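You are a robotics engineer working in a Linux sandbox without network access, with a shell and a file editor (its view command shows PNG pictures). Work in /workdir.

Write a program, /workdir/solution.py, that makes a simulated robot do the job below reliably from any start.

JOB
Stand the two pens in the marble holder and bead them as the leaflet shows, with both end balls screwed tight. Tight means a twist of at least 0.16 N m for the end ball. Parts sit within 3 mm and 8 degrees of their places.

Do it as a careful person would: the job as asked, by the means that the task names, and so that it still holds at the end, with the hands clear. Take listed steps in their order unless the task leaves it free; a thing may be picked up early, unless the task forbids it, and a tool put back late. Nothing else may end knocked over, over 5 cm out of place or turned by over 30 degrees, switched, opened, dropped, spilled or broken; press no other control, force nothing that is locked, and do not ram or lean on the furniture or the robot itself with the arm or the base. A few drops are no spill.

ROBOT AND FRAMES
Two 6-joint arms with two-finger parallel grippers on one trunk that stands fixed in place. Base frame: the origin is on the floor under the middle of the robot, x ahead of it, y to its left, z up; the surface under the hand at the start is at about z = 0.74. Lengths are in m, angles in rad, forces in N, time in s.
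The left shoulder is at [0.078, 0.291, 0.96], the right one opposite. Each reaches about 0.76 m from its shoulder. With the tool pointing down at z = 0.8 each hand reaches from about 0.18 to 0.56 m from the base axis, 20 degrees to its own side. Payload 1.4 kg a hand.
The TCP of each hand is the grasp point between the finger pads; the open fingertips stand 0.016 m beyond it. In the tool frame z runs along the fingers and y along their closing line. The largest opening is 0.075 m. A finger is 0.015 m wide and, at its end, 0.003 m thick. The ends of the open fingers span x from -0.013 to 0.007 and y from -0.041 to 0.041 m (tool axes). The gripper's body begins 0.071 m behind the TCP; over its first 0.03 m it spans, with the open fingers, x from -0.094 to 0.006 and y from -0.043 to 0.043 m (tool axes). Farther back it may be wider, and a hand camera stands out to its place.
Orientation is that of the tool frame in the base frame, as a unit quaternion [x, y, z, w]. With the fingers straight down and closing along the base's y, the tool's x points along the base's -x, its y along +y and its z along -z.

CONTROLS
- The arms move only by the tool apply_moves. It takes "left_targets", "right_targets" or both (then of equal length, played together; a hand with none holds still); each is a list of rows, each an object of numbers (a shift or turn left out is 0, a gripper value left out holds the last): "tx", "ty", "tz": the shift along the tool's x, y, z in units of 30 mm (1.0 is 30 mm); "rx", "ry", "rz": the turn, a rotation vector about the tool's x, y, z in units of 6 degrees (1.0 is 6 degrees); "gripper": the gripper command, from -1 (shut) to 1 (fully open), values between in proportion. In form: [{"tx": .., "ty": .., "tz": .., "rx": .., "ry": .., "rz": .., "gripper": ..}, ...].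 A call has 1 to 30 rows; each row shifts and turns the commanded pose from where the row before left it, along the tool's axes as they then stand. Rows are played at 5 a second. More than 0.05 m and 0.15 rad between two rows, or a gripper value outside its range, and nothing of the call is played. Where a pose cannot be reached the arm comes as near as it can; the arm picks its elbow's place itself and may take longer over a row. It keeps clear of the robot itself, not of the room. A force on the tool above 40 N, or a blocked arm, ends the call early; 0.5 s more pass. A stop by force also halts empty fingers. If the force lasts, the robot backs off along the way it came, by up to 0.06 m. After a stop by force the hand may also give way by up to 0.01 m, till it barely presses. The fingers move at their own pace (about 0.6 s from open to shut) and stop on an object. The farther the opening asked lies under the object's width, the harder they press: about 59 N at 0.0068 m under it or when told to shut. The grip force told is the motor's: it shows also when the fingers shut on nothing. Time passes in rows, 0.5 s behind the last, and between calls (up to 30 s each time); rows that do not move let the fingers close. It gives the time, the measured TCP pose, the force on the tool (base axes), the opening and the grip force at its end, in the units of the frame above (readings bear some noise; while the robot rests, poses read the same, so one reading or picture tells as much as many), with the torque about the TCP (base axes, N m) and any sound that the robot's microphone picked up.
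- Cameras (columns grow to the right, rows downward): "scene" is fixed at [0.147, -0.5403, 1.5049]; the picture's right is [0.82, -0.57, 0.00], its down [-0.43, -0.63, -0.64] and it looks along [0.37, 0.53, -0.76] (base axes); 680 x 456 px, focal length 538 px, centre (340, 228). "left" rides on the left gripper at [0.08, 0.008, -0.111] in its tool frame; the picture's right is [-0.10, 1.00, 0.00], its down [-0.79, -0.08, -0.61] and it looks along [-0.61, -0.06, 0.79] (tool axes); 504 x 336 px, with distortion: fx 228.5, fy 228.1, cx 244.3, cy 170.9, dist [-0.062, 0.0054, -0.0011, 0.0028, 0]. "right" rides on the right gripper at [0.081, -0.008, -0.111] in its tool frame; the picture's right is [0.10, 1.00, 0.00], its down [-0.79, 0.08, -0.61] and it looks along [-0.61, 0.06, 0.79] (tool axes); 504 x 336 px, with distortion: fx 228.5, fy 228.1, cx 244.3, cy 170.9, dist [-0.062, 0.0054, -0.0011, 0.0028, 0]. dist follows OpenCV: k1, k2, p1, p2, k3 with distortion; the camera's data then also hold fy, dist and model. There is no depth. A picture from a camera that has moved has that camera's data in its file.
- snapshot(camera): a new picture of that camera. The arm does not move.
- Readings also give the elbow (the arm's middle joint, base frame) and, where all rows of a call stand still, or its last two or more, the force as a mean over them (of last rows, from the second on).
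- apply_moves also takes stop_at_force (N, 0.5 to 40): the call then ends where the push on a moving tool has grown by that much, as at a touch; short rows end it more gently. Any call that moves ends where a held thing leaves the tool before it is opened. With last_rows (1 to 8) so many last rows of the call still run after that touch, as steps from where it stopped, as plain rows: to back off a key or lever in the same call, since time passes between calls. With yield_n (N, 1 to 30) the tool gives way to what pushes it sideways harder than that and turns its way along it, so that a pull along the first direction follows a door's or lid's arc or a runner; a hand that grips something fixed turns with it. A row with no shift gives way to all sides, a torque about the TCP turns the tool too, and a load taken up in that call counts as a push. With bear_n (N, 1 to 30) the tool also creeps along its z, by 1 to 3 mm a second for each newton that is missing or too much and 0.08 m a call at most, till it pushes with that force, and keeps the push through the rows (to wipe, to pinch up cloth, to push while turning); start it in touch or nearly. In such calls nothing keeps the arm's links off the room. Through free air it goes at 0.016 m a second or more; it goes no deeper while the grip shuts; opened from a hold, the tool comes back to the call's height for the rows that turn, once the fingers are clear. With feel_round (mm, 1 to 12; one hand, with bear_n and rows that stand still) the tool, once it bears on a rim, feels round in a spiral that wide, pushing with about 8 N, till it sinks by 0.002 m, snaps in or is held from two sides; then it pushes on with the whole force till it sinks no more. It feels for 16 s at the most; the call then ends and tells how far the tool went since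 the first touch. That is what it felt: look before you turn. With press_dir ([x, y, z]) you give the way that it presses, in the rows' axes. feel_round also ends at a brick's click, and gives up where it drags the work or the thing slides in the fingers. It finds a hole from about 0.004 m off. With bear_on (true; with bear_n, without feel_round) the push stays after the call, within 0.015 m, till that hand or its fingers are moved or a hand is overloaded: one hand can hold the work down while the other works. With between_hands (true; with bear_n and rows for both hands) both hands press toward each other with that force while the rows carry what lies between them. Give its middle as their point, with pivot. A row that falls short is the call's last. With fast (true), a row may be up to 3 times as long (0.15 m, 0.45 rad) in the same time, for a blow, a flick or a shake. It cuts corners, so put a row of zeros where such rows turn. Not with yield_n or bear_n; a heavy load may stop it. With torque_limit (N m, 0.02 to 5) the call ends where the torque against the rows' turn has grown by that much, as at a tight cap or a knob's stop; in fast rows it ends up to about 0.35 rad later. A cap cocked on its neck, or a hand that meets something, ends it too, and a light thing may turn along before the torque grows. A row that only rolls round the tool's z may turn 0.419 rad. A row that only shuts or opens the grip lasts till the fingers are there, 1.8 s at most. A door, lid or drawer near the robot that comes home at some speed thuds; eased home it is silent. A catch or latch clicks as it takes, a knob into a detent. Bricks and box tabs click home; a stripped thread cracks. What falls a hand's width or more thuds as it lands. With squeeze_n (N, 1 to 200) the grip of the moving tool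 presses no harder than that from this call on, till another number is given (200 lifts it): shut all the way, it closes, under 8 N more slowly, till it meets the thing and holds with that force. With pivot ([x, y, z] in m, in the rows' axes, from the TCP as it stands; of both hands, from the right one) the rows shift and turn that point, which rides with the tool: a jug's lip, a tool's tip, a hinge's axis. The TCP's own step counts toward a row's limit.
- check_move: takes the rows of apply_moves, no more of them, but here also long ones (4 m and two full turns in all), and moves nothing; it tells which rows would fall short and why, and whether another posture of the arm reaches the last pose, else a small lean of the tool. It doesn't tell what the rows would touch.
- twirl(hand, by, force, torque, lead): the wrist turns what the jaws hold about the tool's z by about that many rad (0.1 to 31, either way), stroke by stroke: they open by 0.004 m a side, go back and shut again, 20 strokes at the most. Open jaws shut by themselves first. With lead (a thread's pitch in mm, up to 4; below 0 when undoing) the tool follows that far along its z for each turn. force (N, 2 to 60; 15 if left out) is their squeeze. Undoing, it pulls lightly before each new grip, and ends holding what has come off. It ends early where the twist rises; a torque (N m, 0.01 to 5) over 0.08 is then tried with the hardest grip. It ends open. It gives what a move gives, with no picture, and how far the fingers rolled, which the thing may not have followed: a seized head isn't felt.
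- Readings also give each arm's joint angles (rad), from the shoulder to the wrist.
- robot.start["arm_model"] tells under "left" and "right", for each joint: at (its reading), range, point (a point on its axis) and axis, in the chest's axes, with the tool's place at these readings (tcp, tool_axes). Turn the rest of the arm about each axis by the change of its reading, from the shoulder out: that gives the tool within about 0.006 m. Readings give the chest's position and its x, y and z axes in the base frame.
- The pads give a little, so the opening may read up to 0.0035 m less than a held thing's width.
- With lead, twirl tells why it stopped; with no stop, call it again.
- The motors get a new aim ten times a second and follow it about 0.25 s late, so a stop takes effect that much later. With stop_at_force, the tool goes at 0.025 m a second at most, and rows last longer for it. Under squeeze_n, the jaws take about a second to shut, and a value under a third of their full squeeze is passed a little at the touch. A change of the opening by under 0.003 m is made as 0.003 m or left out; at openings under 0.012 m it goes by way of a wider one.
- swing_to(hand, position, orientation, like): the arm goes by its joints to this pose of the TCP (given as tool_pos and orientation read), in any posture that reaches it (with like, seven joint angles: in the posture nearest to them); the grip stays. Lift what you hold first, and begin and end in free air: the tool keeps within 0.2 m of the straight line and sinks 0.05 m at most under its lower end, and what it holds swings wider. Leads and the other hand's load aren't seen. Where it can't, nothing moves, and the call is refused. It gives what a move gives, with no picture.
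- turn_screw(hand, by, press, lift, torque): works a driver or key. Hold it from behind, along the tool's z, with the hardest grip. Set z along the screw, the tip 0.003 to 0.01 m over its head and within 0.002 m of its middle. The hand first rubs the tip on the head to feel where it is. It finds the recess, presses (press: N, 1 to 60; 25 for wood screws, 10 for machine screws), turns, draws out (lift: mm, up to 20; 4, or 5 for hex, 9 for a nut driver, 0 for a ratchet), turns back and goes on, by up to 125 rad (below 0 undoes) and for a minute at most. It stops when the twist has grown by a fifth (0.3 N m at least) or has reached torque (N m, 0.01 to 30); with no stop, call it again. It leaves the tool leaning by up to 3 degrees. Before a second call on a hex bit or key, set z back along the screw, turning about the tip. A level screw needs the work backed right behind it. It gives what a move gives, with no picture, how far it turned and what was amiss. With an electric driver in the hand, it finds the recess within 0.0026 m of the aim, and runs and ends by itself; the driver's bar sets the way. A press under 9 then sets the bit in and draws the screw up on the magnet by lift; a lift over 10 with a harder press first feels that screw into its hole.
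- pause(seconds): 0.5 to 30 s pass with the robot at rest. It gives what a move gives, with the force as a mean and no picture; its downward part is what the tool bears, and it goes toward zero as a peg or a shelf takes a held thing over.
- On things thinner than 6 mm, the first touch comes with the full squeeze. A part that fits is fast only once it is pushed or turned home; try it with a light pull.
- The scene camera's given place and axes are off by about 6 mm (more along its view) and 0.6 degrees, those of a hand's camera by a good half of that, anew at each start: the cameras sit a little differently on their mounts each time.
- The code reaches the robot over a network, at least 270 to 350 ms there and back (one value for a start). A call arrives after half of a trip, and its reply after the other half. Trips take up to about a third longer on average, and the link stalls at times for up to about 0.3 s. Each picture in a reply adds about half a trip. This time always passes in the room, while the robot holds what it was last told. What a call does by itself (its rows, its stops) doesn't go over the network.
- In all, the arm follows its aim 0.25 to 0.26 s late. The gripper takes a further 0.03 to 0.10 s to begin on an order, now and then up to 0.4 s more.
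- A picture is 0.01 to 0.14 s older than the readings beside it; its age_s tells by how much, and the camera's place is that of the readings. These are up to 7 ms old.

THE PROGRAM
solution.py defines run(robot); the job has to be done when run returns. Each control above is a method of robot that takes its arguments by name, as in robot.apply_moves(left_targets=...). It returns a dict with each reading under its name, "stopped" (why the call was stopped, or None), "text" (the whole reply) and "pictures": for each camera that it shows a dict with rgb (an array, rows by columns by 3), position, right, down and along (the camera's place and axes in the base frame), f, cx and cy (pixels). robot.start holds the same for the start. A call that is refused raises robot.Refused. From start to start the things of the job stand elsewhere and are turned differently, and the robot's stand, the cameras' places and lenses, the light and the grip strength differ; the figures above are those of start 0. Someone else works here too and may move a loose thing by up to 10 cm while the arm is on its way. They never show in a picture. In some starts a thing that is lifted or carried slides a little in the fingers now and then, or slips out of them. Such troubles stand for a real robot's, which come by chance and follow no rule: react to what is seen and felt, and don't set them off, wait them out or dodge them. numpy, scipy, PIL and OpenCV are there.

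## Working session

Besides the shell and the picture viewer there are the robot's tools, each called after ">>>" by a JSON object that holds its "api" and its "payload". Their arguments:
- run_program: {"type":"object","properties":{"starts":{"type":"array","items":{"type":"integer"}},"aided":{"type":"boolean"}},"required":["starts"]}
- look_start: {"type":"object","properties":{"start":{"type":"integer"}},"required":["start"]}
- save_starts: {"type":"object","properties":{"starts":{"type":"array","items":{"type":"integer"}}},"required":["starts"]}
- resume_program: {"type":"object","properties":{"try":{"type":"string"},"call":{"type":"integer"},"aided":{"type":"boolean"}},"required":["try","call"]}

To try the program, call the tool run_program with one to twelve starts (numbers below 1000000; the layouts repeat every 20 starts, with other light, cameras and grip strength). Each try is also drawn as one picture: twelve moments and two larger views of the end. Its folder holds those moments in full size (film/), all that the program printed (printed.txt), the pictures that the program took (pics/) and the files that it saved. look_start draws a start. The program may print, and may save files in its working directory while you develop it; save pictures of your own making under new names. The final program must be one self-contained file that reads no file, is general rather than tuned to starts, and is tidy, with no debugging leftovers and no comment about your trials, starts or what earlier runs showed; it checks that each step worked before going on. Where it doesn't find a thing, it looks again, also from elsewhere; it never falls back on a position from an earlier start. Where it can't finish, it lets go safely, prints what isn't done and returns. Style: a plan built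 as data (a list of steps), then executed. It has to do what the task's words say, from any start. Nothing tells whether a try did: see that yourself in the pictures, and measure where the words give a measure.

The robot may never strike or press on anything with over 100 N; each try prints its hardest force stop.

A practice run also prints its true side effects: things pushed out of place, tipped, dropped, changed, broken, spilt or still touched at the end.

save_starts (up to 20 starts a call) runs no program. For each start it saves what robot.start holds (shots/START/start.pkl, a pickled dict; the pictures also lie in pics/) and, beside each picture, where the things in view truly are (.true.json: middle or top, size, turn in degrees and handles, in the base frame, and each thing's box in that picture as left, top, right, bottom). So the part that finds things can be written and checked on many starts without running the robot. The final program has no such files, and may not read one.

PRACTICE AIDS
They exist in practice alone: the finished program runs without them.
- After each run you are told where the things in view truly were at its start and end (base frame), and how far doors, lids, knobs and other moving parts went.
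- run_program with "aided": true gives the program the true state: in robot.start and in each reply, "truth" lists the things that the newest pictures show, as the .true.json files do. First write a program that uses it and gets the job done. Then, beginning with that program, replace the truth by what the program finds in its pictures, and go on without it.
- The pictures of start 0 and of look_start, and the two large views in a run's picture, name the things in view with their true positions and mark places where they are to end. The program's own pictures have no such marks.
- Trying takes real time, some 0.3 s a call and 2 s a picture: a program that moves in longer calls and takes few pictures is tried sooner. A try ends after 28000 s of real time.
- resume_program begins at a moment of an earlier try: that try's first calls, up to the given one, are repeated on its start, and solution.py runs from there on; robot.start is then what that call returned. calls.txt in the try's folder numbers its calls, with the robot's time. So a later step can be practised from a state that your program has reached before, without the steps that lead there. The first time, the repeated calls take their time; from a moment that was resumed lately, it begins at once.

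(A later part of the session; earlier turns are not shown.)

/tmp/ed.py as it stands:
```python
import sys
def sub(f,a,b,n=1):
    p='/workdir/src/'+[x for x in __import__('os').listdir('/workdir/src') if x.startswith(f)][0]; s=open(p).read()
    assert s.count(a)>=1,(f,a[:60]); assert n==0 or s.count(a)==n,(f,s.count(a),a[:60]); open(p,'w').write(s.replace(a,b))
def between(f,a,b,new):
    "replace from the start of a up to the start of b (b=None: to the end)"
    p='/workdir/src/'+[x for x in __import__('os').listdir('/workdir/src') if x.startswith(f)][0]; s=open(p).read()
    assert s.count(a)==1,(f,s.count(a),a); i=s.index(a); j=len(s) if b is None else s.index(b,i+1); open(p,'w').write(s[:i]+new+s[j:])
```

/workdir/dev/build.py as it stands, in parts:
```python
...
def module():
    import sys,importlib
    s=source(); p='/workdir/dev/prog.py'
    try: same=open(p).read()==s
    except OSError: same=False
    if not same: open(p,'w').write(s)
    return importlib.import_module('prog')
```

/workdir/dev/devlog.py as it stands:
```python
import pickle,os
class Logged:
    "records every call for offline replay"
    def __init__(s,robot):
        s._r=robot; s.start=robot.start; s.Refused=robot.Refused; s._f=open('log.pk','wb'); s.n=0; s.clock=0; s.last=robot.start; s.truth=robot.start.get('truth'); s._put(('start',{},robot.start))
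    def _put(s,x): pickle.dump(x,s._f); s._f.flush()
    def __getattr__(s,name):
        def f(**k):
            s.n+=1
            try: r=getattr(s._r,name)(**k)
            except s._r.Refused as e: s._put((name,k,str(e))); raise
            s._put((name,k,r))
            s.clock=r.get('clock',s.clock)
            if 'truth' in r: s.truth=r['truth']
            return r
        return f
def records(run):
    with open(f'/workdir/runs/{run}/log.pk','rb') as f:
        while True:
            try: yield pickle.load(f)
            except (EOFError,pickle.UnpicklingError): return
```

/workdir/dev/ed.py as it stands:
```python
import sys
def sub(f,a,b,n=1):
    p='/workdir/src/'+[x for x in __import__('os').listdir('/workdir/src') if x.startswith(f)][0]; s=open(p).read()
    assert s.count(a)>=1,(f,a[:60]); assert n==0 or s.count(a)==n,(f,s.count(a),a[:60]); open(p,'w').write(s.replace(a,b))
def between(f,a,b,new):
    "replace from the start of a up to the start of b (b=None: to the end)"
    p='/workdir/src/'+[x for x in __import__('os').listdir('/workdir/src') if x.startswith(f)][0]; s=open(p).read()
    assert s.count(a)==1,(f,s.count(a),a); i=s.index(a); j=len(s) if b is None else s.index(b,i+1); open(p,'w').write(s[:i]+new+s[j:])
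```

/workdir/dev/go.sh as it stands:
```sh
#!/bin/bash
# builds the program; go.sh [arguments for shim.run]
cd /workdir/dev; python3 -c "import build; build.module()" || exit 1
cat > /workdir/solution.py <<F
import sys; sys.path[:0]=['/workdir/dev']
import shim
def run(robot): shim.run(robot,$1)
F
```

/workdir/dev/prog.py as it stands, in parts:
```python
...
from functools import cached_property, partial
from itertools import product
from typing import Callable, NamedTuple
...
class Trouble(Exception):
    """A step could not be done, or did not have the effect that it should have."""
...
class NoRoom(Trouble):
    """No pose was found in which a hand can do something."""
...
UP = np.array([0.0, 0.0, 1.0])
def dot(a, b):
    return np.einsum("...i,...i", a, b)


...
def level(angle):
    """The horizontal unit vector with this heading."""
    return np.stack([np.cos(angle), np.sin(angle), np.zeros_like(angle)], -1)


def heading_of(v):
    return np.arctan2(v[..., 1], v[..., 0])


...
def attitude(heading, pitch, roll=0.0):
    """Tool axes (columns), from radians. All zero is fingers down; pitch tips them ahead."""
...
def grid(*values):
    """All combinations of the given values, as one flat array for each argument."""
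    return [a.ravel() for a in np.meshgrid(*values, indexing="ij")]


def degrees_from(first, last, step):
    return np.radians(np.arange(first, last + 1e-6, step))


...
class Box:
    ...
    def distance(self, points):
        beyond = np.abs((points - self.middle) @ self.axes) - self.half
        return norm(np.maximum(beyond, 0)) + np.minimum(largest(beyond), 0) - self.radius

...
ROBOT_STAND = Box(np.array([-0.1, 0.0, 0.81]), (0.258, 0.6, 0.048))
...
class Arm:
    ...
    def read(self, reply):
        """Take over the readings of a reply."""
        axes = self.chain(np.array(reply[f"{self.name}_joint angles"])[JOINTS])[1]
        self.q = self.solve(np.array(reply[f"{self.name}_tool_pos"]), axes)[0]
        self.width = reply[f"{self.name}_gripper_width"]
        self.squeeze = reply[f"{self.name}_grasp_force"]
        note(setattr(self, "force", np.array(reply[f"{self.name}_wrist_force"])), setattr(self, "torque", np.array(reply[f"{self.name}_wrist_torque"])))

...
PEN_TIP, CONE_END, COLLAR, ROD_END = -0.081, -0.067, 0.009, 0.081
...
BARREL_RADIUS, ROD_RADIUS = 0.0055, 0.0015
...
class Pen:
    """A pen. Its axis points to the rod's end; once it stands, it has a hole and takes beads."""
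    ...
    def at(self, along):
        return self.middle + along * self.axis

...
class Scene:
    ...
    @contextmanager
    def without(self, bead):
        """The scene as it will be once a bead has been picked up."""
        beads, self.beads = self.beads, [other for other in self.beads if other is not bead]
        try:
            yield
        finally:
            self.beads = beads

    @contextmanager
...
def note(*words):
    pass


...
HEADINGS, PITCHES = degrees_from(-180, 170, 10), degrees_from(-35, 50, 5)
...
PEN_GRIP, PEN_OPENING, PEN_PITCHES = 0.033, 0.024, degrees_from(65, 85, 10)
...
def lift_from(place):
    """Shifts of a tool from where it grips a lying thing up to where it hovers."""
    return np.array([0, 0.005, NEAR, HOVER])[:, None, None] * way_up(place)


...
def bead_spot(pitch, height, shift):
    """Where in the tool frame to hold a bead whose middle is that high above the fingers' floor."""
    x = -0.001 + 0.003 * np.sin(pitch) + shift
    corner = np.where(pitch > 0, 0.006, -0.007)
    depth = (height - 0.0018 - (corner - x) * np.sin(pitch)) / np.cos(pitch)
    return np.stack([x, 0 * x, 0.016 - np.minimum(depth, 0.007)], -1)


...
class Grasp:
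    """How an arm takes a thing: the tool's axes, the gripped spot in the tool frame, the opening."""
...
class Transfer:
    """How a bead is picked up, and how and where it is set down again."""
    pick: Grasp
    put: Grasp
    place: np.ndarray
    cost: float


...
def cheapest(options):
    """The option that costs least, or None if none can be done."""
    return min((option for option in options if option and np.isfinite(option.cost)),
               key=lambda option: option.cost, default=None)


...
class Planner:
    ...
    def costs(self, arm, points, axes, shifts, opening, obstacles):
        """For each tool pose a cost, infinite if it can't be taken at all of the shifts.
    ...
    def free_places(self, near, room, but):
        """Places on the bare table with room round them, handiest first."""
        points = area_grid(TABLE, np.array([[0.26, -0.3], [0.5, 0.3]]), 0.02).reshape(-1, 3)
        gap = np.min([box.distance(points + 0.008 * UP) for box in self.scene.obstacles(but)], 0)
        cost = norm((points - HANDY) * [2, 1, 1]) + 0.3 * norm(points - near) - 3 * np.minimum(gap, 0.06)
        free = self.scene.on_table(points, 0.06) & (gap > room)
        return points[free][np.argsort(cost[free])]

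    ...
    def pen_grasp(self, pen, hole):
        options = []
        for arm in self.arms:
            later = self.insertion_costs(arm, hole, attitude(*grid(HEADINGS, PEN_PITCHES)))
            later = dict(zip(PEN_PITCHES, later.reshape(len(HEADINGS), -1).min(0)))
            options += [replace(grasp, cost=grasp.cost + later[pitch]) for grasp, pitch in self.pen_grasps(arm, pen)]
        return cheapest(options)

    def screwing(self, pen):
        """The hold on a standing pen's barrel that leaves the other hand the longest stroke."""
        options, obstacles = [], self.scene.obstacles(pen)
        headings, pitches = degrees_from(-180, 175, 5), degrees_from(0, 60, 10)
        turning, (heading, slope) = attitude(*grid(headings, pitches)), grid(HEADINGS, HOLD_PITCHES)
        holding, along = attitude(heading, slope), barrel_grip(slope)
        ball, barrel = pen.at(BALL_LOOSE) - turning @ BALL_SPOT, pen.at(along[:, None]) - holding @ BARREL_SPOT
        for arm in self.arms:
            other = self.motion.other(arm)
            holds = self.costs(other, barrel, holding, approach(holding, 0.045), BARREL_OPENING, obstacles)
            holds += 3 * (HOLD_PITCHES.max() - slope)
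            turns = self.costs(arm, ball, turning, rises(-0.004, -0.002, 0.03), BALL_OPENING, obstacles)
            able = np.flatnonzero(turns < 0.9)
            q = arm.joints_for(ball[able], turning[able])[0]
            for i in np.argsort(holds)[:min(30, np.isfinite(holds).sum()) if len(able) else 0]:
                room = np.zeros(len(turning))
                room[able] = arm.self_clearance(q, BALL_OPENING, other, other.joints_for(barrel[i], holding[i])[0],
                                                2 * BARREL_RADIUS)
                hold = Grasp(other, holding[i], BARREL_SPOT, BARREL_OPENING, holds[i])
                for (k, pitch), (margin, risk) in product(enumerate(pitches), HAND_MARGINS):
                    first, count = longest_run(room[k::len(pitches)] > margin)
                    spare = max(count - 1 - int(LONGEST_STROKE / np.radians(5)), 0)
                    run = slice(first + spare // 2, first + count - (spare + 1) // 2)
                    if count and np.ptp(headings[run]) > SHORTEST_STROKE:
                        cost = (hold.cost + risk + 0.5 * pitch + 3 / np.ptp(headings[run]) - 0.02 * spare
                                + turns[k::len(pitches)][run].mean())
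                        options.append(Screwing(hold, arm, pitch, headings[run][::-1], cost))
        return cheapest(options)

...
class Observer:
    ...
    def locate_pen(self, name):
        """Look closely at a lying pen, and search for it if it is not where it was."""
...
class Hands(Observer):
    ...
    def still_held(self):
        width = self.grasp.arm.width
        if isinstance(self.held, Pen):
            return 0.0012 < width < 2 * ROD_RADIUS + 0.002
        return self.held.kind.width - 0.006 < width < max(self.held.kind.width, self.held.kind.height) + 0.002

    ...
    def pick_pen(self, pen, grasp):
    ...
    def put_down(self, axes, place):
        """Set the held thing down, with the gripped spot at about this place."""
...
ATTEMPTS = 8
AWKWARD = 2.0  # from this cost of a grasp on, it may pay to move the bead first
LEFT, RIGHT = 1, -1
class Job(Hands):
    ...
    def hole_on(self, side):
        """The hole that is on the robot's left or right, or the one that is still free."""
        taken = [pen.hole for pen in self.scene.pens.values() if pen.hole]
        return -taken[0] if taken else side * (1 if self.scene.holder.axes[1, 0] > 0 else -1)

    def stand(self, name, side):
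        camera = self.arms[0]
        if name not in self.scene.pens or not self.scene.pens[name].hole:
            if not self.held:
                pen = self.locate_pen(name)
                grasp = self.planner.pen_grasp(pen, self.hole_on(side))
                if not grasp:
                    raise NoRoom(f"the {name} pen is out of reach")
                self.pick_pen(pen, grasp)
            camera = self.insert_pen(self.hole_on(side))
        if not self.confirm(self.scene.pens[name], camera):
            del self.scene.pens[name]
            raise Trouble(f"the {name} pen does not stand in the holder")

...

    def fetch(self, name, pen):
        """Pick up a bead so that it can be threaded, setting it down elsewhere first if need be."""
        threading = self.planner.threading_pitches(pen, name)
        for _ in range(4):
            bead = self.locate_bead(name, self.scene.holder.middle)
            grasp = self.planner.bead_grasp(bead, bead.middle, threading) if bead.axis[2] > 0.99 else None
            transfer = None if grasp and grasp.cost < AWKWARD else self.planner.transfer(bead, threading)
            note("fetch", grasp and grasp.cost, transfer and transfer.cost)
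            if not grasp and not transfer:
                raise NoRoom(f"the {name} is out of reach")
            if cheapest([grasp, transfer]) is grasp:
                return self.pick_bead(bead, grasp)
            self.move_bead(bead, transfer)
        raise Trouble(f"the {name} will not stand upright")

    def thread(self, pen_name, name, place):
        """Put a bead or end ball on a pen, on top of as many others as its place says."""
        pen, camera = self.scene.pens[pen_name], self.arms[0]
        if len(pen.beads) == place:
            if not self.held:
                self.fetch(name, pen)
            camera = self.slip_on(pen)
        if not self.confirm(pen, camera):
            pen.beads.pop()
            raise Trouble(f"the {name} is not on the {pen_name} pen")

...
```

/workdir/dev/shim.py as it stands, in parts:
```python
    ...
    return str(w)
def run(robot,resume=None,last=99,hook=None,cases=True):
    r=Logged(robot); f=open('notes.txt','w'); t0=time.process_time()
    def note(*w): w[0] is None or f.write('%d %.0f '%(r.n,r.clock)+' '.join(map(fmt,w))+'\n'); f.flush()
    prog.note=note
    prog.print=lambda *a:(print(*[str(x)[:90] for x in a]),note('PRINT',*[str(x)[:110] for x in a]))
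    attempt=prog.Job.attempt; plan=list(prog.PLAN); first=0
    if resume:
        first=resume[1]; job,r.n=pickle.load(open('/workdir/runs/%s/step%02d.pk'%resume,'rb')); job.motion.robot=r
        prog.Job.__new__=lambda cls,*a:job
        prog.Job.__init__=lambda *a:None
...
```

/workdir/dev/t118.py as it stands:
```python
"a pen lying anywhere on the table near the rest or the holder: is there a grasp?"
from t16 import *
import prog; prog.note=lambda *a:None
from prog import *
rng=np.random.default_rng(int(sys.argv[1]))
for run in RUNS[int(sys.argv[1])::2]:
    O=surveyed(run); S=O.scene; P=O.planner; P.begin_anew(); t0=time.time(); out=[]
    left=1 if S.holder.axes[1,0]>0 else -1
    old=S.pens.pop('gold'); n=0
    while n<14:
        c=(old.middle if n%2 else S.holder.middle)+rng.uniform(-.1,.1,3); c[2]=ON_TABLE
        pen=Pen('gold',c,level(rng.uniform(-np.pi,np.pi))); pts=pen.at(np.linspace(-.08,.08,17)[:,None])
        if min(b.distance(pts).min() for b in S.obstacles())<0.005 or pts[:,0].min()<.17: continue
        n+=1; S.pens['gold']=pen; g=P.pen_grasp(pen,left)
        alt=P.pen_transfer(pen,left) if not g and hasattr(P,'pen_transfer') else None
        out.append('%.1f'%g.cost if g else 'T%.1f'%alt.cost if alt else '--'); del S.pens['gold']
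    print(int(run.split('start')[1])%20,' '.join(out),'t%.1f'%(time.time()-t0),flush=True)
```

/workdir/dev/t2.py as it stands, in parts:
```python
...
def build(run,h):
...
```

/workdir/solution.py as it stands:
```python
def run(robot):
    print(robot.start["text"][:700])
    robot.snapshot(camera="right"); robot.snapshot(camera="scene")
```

```bash
cd /workdir/dev; python3 - <<'E'
from ed import *
sub('p5','''    def screwing(self, pen):''','''    def carrying_grasps(self, pen, obstacles):
        """Grasps from above at various places along a lying pen. Their spot is still the one on the rod."""
        side, pitch, along = grid([0, np.pi], degrees_from(-30, 45, 15), [-0.055, -0.04, -0.02, 0.0, PEN_GRIP])
        axes = attitude(heading_of(pen.axis) + side, pitch)
        spots = bead_spot(pitch, BARREL_RADIUS, 0) + (PEN_GRIP - along)[:, None] * (pen.axis @ axes)
        points, extra = pen.at(PEN_GRIP) - dot(axes, spots[:, None]), 10 * np.abs(along + 0.02) + 0.4 * pitch**2
        return [Grasp(arm, *grasp, PEN_OPENING, cost) for arm in self.arms for *grasp, cost in zip(
            axes, spots, extra + self.costs(arm, points, axes, lift_from(pen.middle), PEN_OPENING, obstacles))]

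    def free_lanes(self, pen):
        """The pen as it would lie at free places on the table, handiest first."""
        obstacles, line = self.scene.obstacles(pen), np.linspace(PEN_TIP, ROD_END, 17)[:, None]
        for place, way in product(self.free_places(pen.middle, 0.015, pen), HEADINGS[::3]):
            laid = Pen(pen.name, place + (BARREL_RADIUS + 0.0005) * UP, level(way))
            if all(box.distance(laid.at(line)).min() > 0.014 for box in obstacles + [ROBOT_STAND]):
                yield laid

    def pen_transfer(self, pen, hole):
        """How to lay a pen down elsewhere, so that it can be stood in a hole from there."""
        obstacles, best = self.scene.obstacles(pen), None
        picks = self.carrying_grasps(pen, obstacles)
        with self.scene.without(pen):
            for laid in islice(self.free_lanes(pen), 80) if cheapest(picks) else ():
                option = cheapest(Transfer(pick, put, laid.at(PEN_GRIP), pick.cost + put.cost)
                                  for pick, put in zip(picks, self.carrying_grasps(laid, obstacles)))
                later = option and self.pen_grasp(laid, hole)
                best = cheapest([best, later and replace(option, cost=option.cost + later.cost)])
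                if best and best.cost < 2 * cheapest(picks).cost + 1.2:
                    break
        return best

    def screwing(self, pen):''',1)
sub('p5','''    """How a bead is picked up, and how and where it is set down again."""''','''    """How a thing is picked up, and how and where it is set down again."""''',1)
sub('p1','from itertools import product','from itertools import islice, product',1)
sub('p4','''    def without(self, bead):
        """The scene as it will be once a bead has been picked up."""
        beads, self.beads = self.beads, [other for other in self.beads if other is not bead]
        try:
            yield
        finally:
            self.beads = beads
''','''    def without(self, thing):
        """The scene as it will be once a bead or a pen has been picked up."""
        beads, self.beads = self.beads, [bead for bead in self.beads if bead is not thing]
        pens, self.pens = self.pens, {name: pen for name, pen in self.pens.items() if pen is not thing}
        try:
            yield
        finally:
            self.beads, self.pens = beads, pens
''',1)
sub('p7','return 0.0012 < width < 2 * ROD_RADIUS + 0.002','return 0.0012 < width < 2 * BARREL_RADIUS + 0.002',1)
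sub('p8','''    def stand(self, name, side):
        camera = self.arms[0]
        if name not in self.scene.pens or not self.scene.pens[name].hole:
            if not self.held:
                pen = self.locate_pen(name)
                grasp = self.planner.pen_grasp(pen, self.hole_on(side))
                if not grasp:
                    raise NoRoom(f"the {name} pen is out of reach")
                self.pick_pen(pen, grasp)
''','''    def fetch_pen(self, name, hole):
        """Pick up a pen so that it can be stood in a hole, laying it down elsewhere first if need be."""
        for _ in range(3):
            pen = self.locate_pen(name)
            grasp = self.planner.pen_grasp(pen, hole)
            transfer = None if grasp and grasp.cost < AWKWARD else self.planner.pen_transfer(pen, hole)
            note("fetch", grasp and grasp.cost, transfer and (transfer.cost, transfer.place))
            if not grasp and not transfer:
                raise NoRoom(f"the {name} pen is out of reach")
            if cheapest([grasp, transfer]) is grasp:
                return self.pick_pen(pen, grasp)
            self.pick_pen(pen, transfer.pick)
            self.put_down(transfer.put.axes, transfer.place)
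        raise Trouble(f"the {name} pen will not lie where it can be taken")

    def stand(self, name, side):
        camera = self.arms[0]
        if name not in self.scene.pens or not self.scene.pens[name].hole:
            if not self.held:
                self.fetch_pen(name, self.hole_on(side))
''',1)
sub('p8','def fetch(self, name, pen):','def fetch_bead(self, name, pen):',1)
sub('p8','self.fetch(name, pen)','self.fetch_bead(name, pen)',1)
sub('p8','# from this cost of a grasp on, it may pay to move the bead first','# from this cost of a grasp on, it may pay to move the thing first',1)
E
python3 -c "import build; build.module()"; (python3 t118.py 0 > ../tmp/o0.txt 2>&1 & python3 t118.py 1 > ../tmp/o1.txt 2>&1; wait); cat ../tmp/o0.txt ../tmp/o1.txt | sort -n
```

```text
0 -- 0.5 -- 0.5 T1.4 0.6 -- T1.7 -- 0.7 T1.7 T1.0 1.2 T1.1 t5.4
1 0.9 T2.2 T1.2 T1.5 T1.7 -- 0.5 T2.7 T1.1 T1.1 0.5 T1.2 T1.2 T2.6 t6.9
2 T0.5 T0.9 0.5 T1.5 0.8 0.5 T0.9 -- T1.1 T0.9 0.6 T1.5 0.5 0.7 t3.1
3 T0.7 T1.4 T1.0 0.8 -- T0.7 T1.2 T0.5 T0.7 0.5 -- T1.9 T1.8 0.5 t3.6
4 T1.2 T0.7 -- 0.7 T1.0 0.5 T0.7 0.9 0.5 -- 1.4 0.7 -- T0.7 t2.4
5 -- T1.9 T1.3 0.6 T1.1 0.8 0.5 0.6 T1.3 0.5 -- 0.9 T0.8 0.5 t2.0
6 T1.5 0.7 -- 0.5 T0.8 T0.6 -- T0.5 -- 0.5 T2.3 0.5 T2.4 1.1 t2.2
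7 T0.7 T0.6 -- T0.5 -- T1.2 -- T0.9 T1.1 0.7 -- T0.7 T1.2 T1.0 t6.9
8 -- 0.6 -- 0.5 0.7 0.5 T2.1 T0.8 T0.8 0.5 -- 0.5 T1.6 1.0 t2.4
9 1.7 T1.2 1.0 1.0 1.4 -- 0.5 T1.0 T1.3 -- T0.9 T1.1 T0.7 T1.5 t8.7
10 T1.4 T0.7 T0.9 T1.9 T0.7 T1.1 T0.8 0.7 0.8 T1.2 0.8 1.0 T0.7 T0.7 t3.8
11 T3.1 T0.9 T2.0 0.7 T1.0 0.9 T1.0 T0.7 T1.0 T0.8 T2.1 T2.1 0.5 T1.1 t3.8
12 T0.7 T0.7 T0.8 1.0 T1.7 -- 0.5 -- T0.8 0.8 T1.2 -- 0.8 T1.4 t7.6
13 T2.1 T1.1 -- -- T0.8 0.5 T1.1 T1.0 T1.1 0.9 T2.9 -- T1.1 -- t5.1
14 0.5 0.5 T0.8 T0.7 T0.9 T0.7 T1.9 0.8 T0.9 T0.8 T0.8 0.7 T1.0 0.7 t4.6
15 -- T0.7 T1.5 0.7 T1.0 T1.3 T1.1 T0.7 T1.5 T1.1 0.7 T1.5 -- T1.1 t3.2
16 -- T0.9 -- T0.5 T0.9 0.7 0.7 T1.4 -- 0.5 -- 0.9 -- 0.7 t2.3
17 T1.2 0.5 T0.7 0.5 T2.1 T0.5 0.5 0.9 T0.9 0.5 T0.8 T0.5 0.6 T0.5 t2.7
18 -- 1.0 T2.3 T0.7 T1.6 0.7 0.8 0.5 -- T0.7 T1.7 1.3 T1.1 0.7 t3.8
19 T0.8 0.5 T0.7 1.3 T1.4 0.5 -- 1.2 0.6 T0.5 T1.0 T0.8 T0.9 0.5 t2.8
```

```bash
cd /workdir/dev; python3 - <<'E'
s=open('shim.py').read()
s=s.replace("def run(robot,resume=None,last=99,hook=None,cases=True):\n","""def run(robot,resume=None,last=99,hook=None,cases=True,fresh=None):
    if fresh:
        from devlog import records
        robot.start.update(arm_model=next(records(fresh))[2]['arm_model'],pictures={c:robot.snapshot(camera=c)['pictures'][c] for c in('left','right')})
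""")
open('shim.py','w').write(s)
E
./go.sh "last=6,fresh='055_start229'"; tail -2 ../runs/054_start229/calls.txt
```

```text
300 622.2 s pause
301 628.5 s apply_moves
```

>>> {"api": "resume_program", "payload": {"try": "054_start229", "call": 301}}

```text
start 229: the program ran to its end; ended at 943 s after 146 calls; force stops 0; side effects: none; picture: runs/057_start229/film.png
truly, at the start (base frame, m): marble pen holder middle [0.381, 0.04, 0.768], turned -77.0 degrees; beadable pen middle [0.238, -0.005, 0.758], turned -175.0 degrees; round bead middle [0.331, -0.297, 0.748], turned -131.0 degrees; disc bead middle [0.325, 0.218, 0.759], turned -90.0 degrees; melon bead middle [0.194, -0.133, 0.748], turned -151.0 degrees; disc bead middle [0.264, -0.163, 0.759], turned -90.0 degrees; round bead middle [0.36, 0.27, 0.748], turned -108.0 degrees; beadable pen middle [0.291, -0.001, 0.758], turned 5.0 degrees; round bead middle [0.438, 0.184, 0.758], turned -54.0 degrees; hexagon bead middle [0.195, -0.047, 0.748], turned -151.0 degrees; barrel bead middle [0.221, 0.138, 0.748], turned -94.0 degrees; hexagon bead middle [0.402, -0.096, 0.748], turned 161.0 degrees; end ball middle [0.424, 0.259, 0.749], turned -52.0 degrees; end ball middle [0.462, 0.058, 0.749], turned 151.0 degrees; pen rest middle [0.262, 0.026, 0.747], turned -86.0 degrees; spare bead middle [0.265, 0.162, 0.763], turned -90.0 degrees
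truly, at the end (base frame, m): marble pen holder middle [0.381, 0.04, 0.768], turned -77.0 degrees; beadable pen middle [0.374, 0.075, 0.827], turned 97.0 degrees; round bead middle [0.331, -0.297, 0.748], turned -131.0 degrees; disc bead middle [0.325, 0.218, 0.759], turned -90.0 degrees; melon bead middle [0.194, -0.133, 0.748], turned -151.0 degrees; disc bead middle [0.264, -0.163, 0.759], turned -90.0 degrees; round bead middle [0.36, 0.27, 0.748], turned -108.0 degrees; beadable pen middle [0.389, 0.004, 0.827], turned -21.0 degrees; round bead middle [0.438, 0.185, 0.758], turned -54.0 degrees; hexagon bead middle [0.195, -0.047, 0.748], turned -151.0 degrees; barrel bead middle [0.221, 0.138, 0.748], turned -94.0 degrees; hexagon bead middle [0.402, -0.096, 0.748], turned 161.0 degrees; end ball middle [0.424, 0.259, 0.749], turned -52.0 degrees; end ball middle [0.462, 0.058, 0.749], turned 151.0 degrees; letter tile middle [0.278, -0.49, 0.769], turned -90.0 degrees; letter tile middle [0.232, -0.49, 0.769], turned -90.0 degrees
Both pens stand beaded in the holder, with their end balls tight.
```

```bash
cd /workdir/runs; grep -v "track\|beads\|holder" 057_start229/notes.txt | cut -c1-150 | sed -n '/STEP stand/,$p' | head -50
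```

```text
53 746 STEP stand gold 1
57 763 gold 0.758 0.304 [0.287 0.316] [0.287 0.366] 0.561 [0.288 0.105 0.758]
57 763 gold 0.745 0.642 [0.427 0.528] [0.451 0.928] 0.951 [0.284 0.104 0.745]
57 763 fetch None (np.float64(1.1259054372968915), array([ 0.31142116, -0.0965    ,  0.746     ]))
61 771 pen fit 0.48
63 774 pen fit 0.462
67 781 picked gold left [-54.4 -0 13.3] 10.1
70 789 stopped stopped in row 7 (left hand): the force on the tool changed by as much as was asked; the commanded pose now lies on the row's line, as 
80 807 gold 0.758 0.278 [0.401 0.353] [0.401 0.403] 0.821 [0.333 -0.089 0.758]
80 807 gold 0.745 0.424 [0.542 0.461] [0.542 0.772] 0.974 [0.341 -0.079 0.745]
80 807 fetch 0.812 None
85 820 pen fit 0.405
87 823 pen fit 0.414
92 831 picked gold left [-1.5 -0 13.1] 2.1
92 831 watched 0.411 0 -70.3 2
96 844 held pen [-0.004 0.015 1] 0.442
96 844 watched 0.42 0 -70.3 4
98 851 pen right -0.151 0.62
99 857 across (array([-0.78, -0.62,  0.  ]), np.float64(0.9)) [-0.416 0.909 0]
101 859 pen right -0.187 0.539
101 859 line up [0.058 -0.047 -0.228]
102 863 stopped stopped in row 10 (left hand): the force on the tool changed by as much as was asked; the commanded pose now lies on the row's line, a
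103 864 stopped stopped in row 1 (left hand): the force on the tool changed by as much as was asked; the commanded pose now lies on the row's line, as
103 864 inserted 5.46 [0.4 0.1 -3.6]
106 867 confirm right [1] False
106 867 CHECKPOINT 6 cpu 37
106 867 STEP stand purple -1
113 884 purple 0.758 0.402 [0.467 0.489] [0.47 0.867] 0.944 [0.29 0.002 0.758]
113 884 fetch 0.291 None
117 890 pen fit 0.447
119 893 pen fit 0.446
124 901 picked purple left [-1.4 0 4.8] 2.1
124 901 watched 0.507 0 -24.1 4
128 913 held pen [0.007 -0.023 1] 0.474
128 913 watched 1.5 0 -24.1 4
130 916 pen right -4.22 0.572
131 920 across (array([-0.78, -0.62,  0.  ]), np.float64(4.8)) [-0.933 0.36 0]
133 922 pen right -3.78 0.598
133 922 line up [-6.4 -0.2 -1.1]
135 924 pen right -3.54 0.6
135 924 line up [0.2 -1.1 0.6]
137 929 stopped stopped in row 9 (left hand): the force on the tool changed by as much as was asked; the commanded pose now lies on the row's line, as
138 930 inserted 3.47 [-2 2.4 2.2]
141 933 confirm right [1] False
144 943 END cpu 39
```

View /workdir/runs/057_start229/film.png

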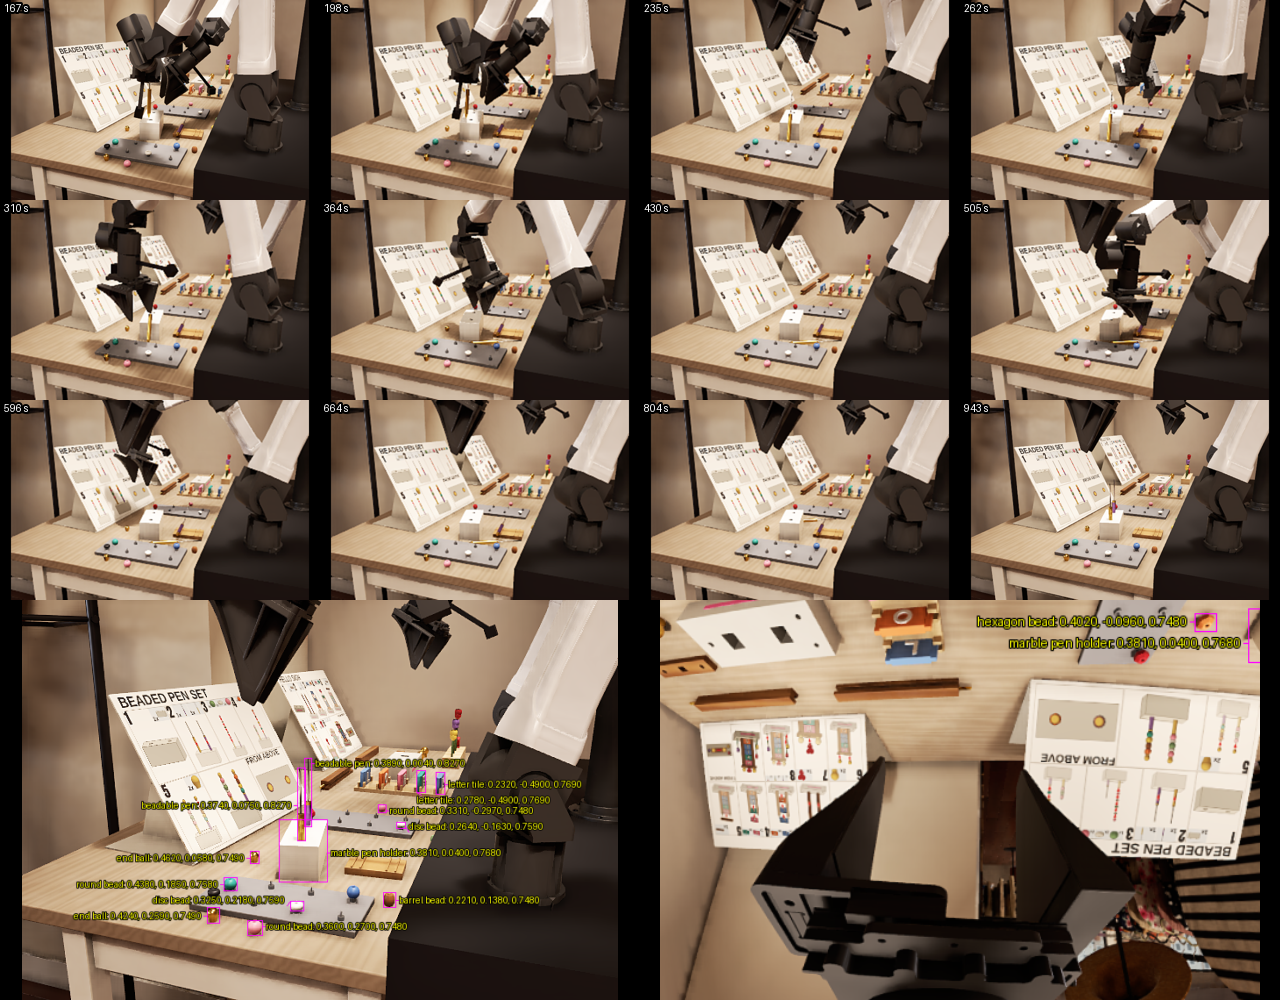

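```bash
cd /workdir/dev; python3 final.py; ./go.sh "last=99"; rm -f ../runs/02[0-9]*/case*.pk ../runs/03[0-9]*/case*.pk; df -h /workdir | tail -1
```

```text
undefined set()
lines 2949 long [2476, 2479]
/dev/vda        252G   18G   64G  22% /
```

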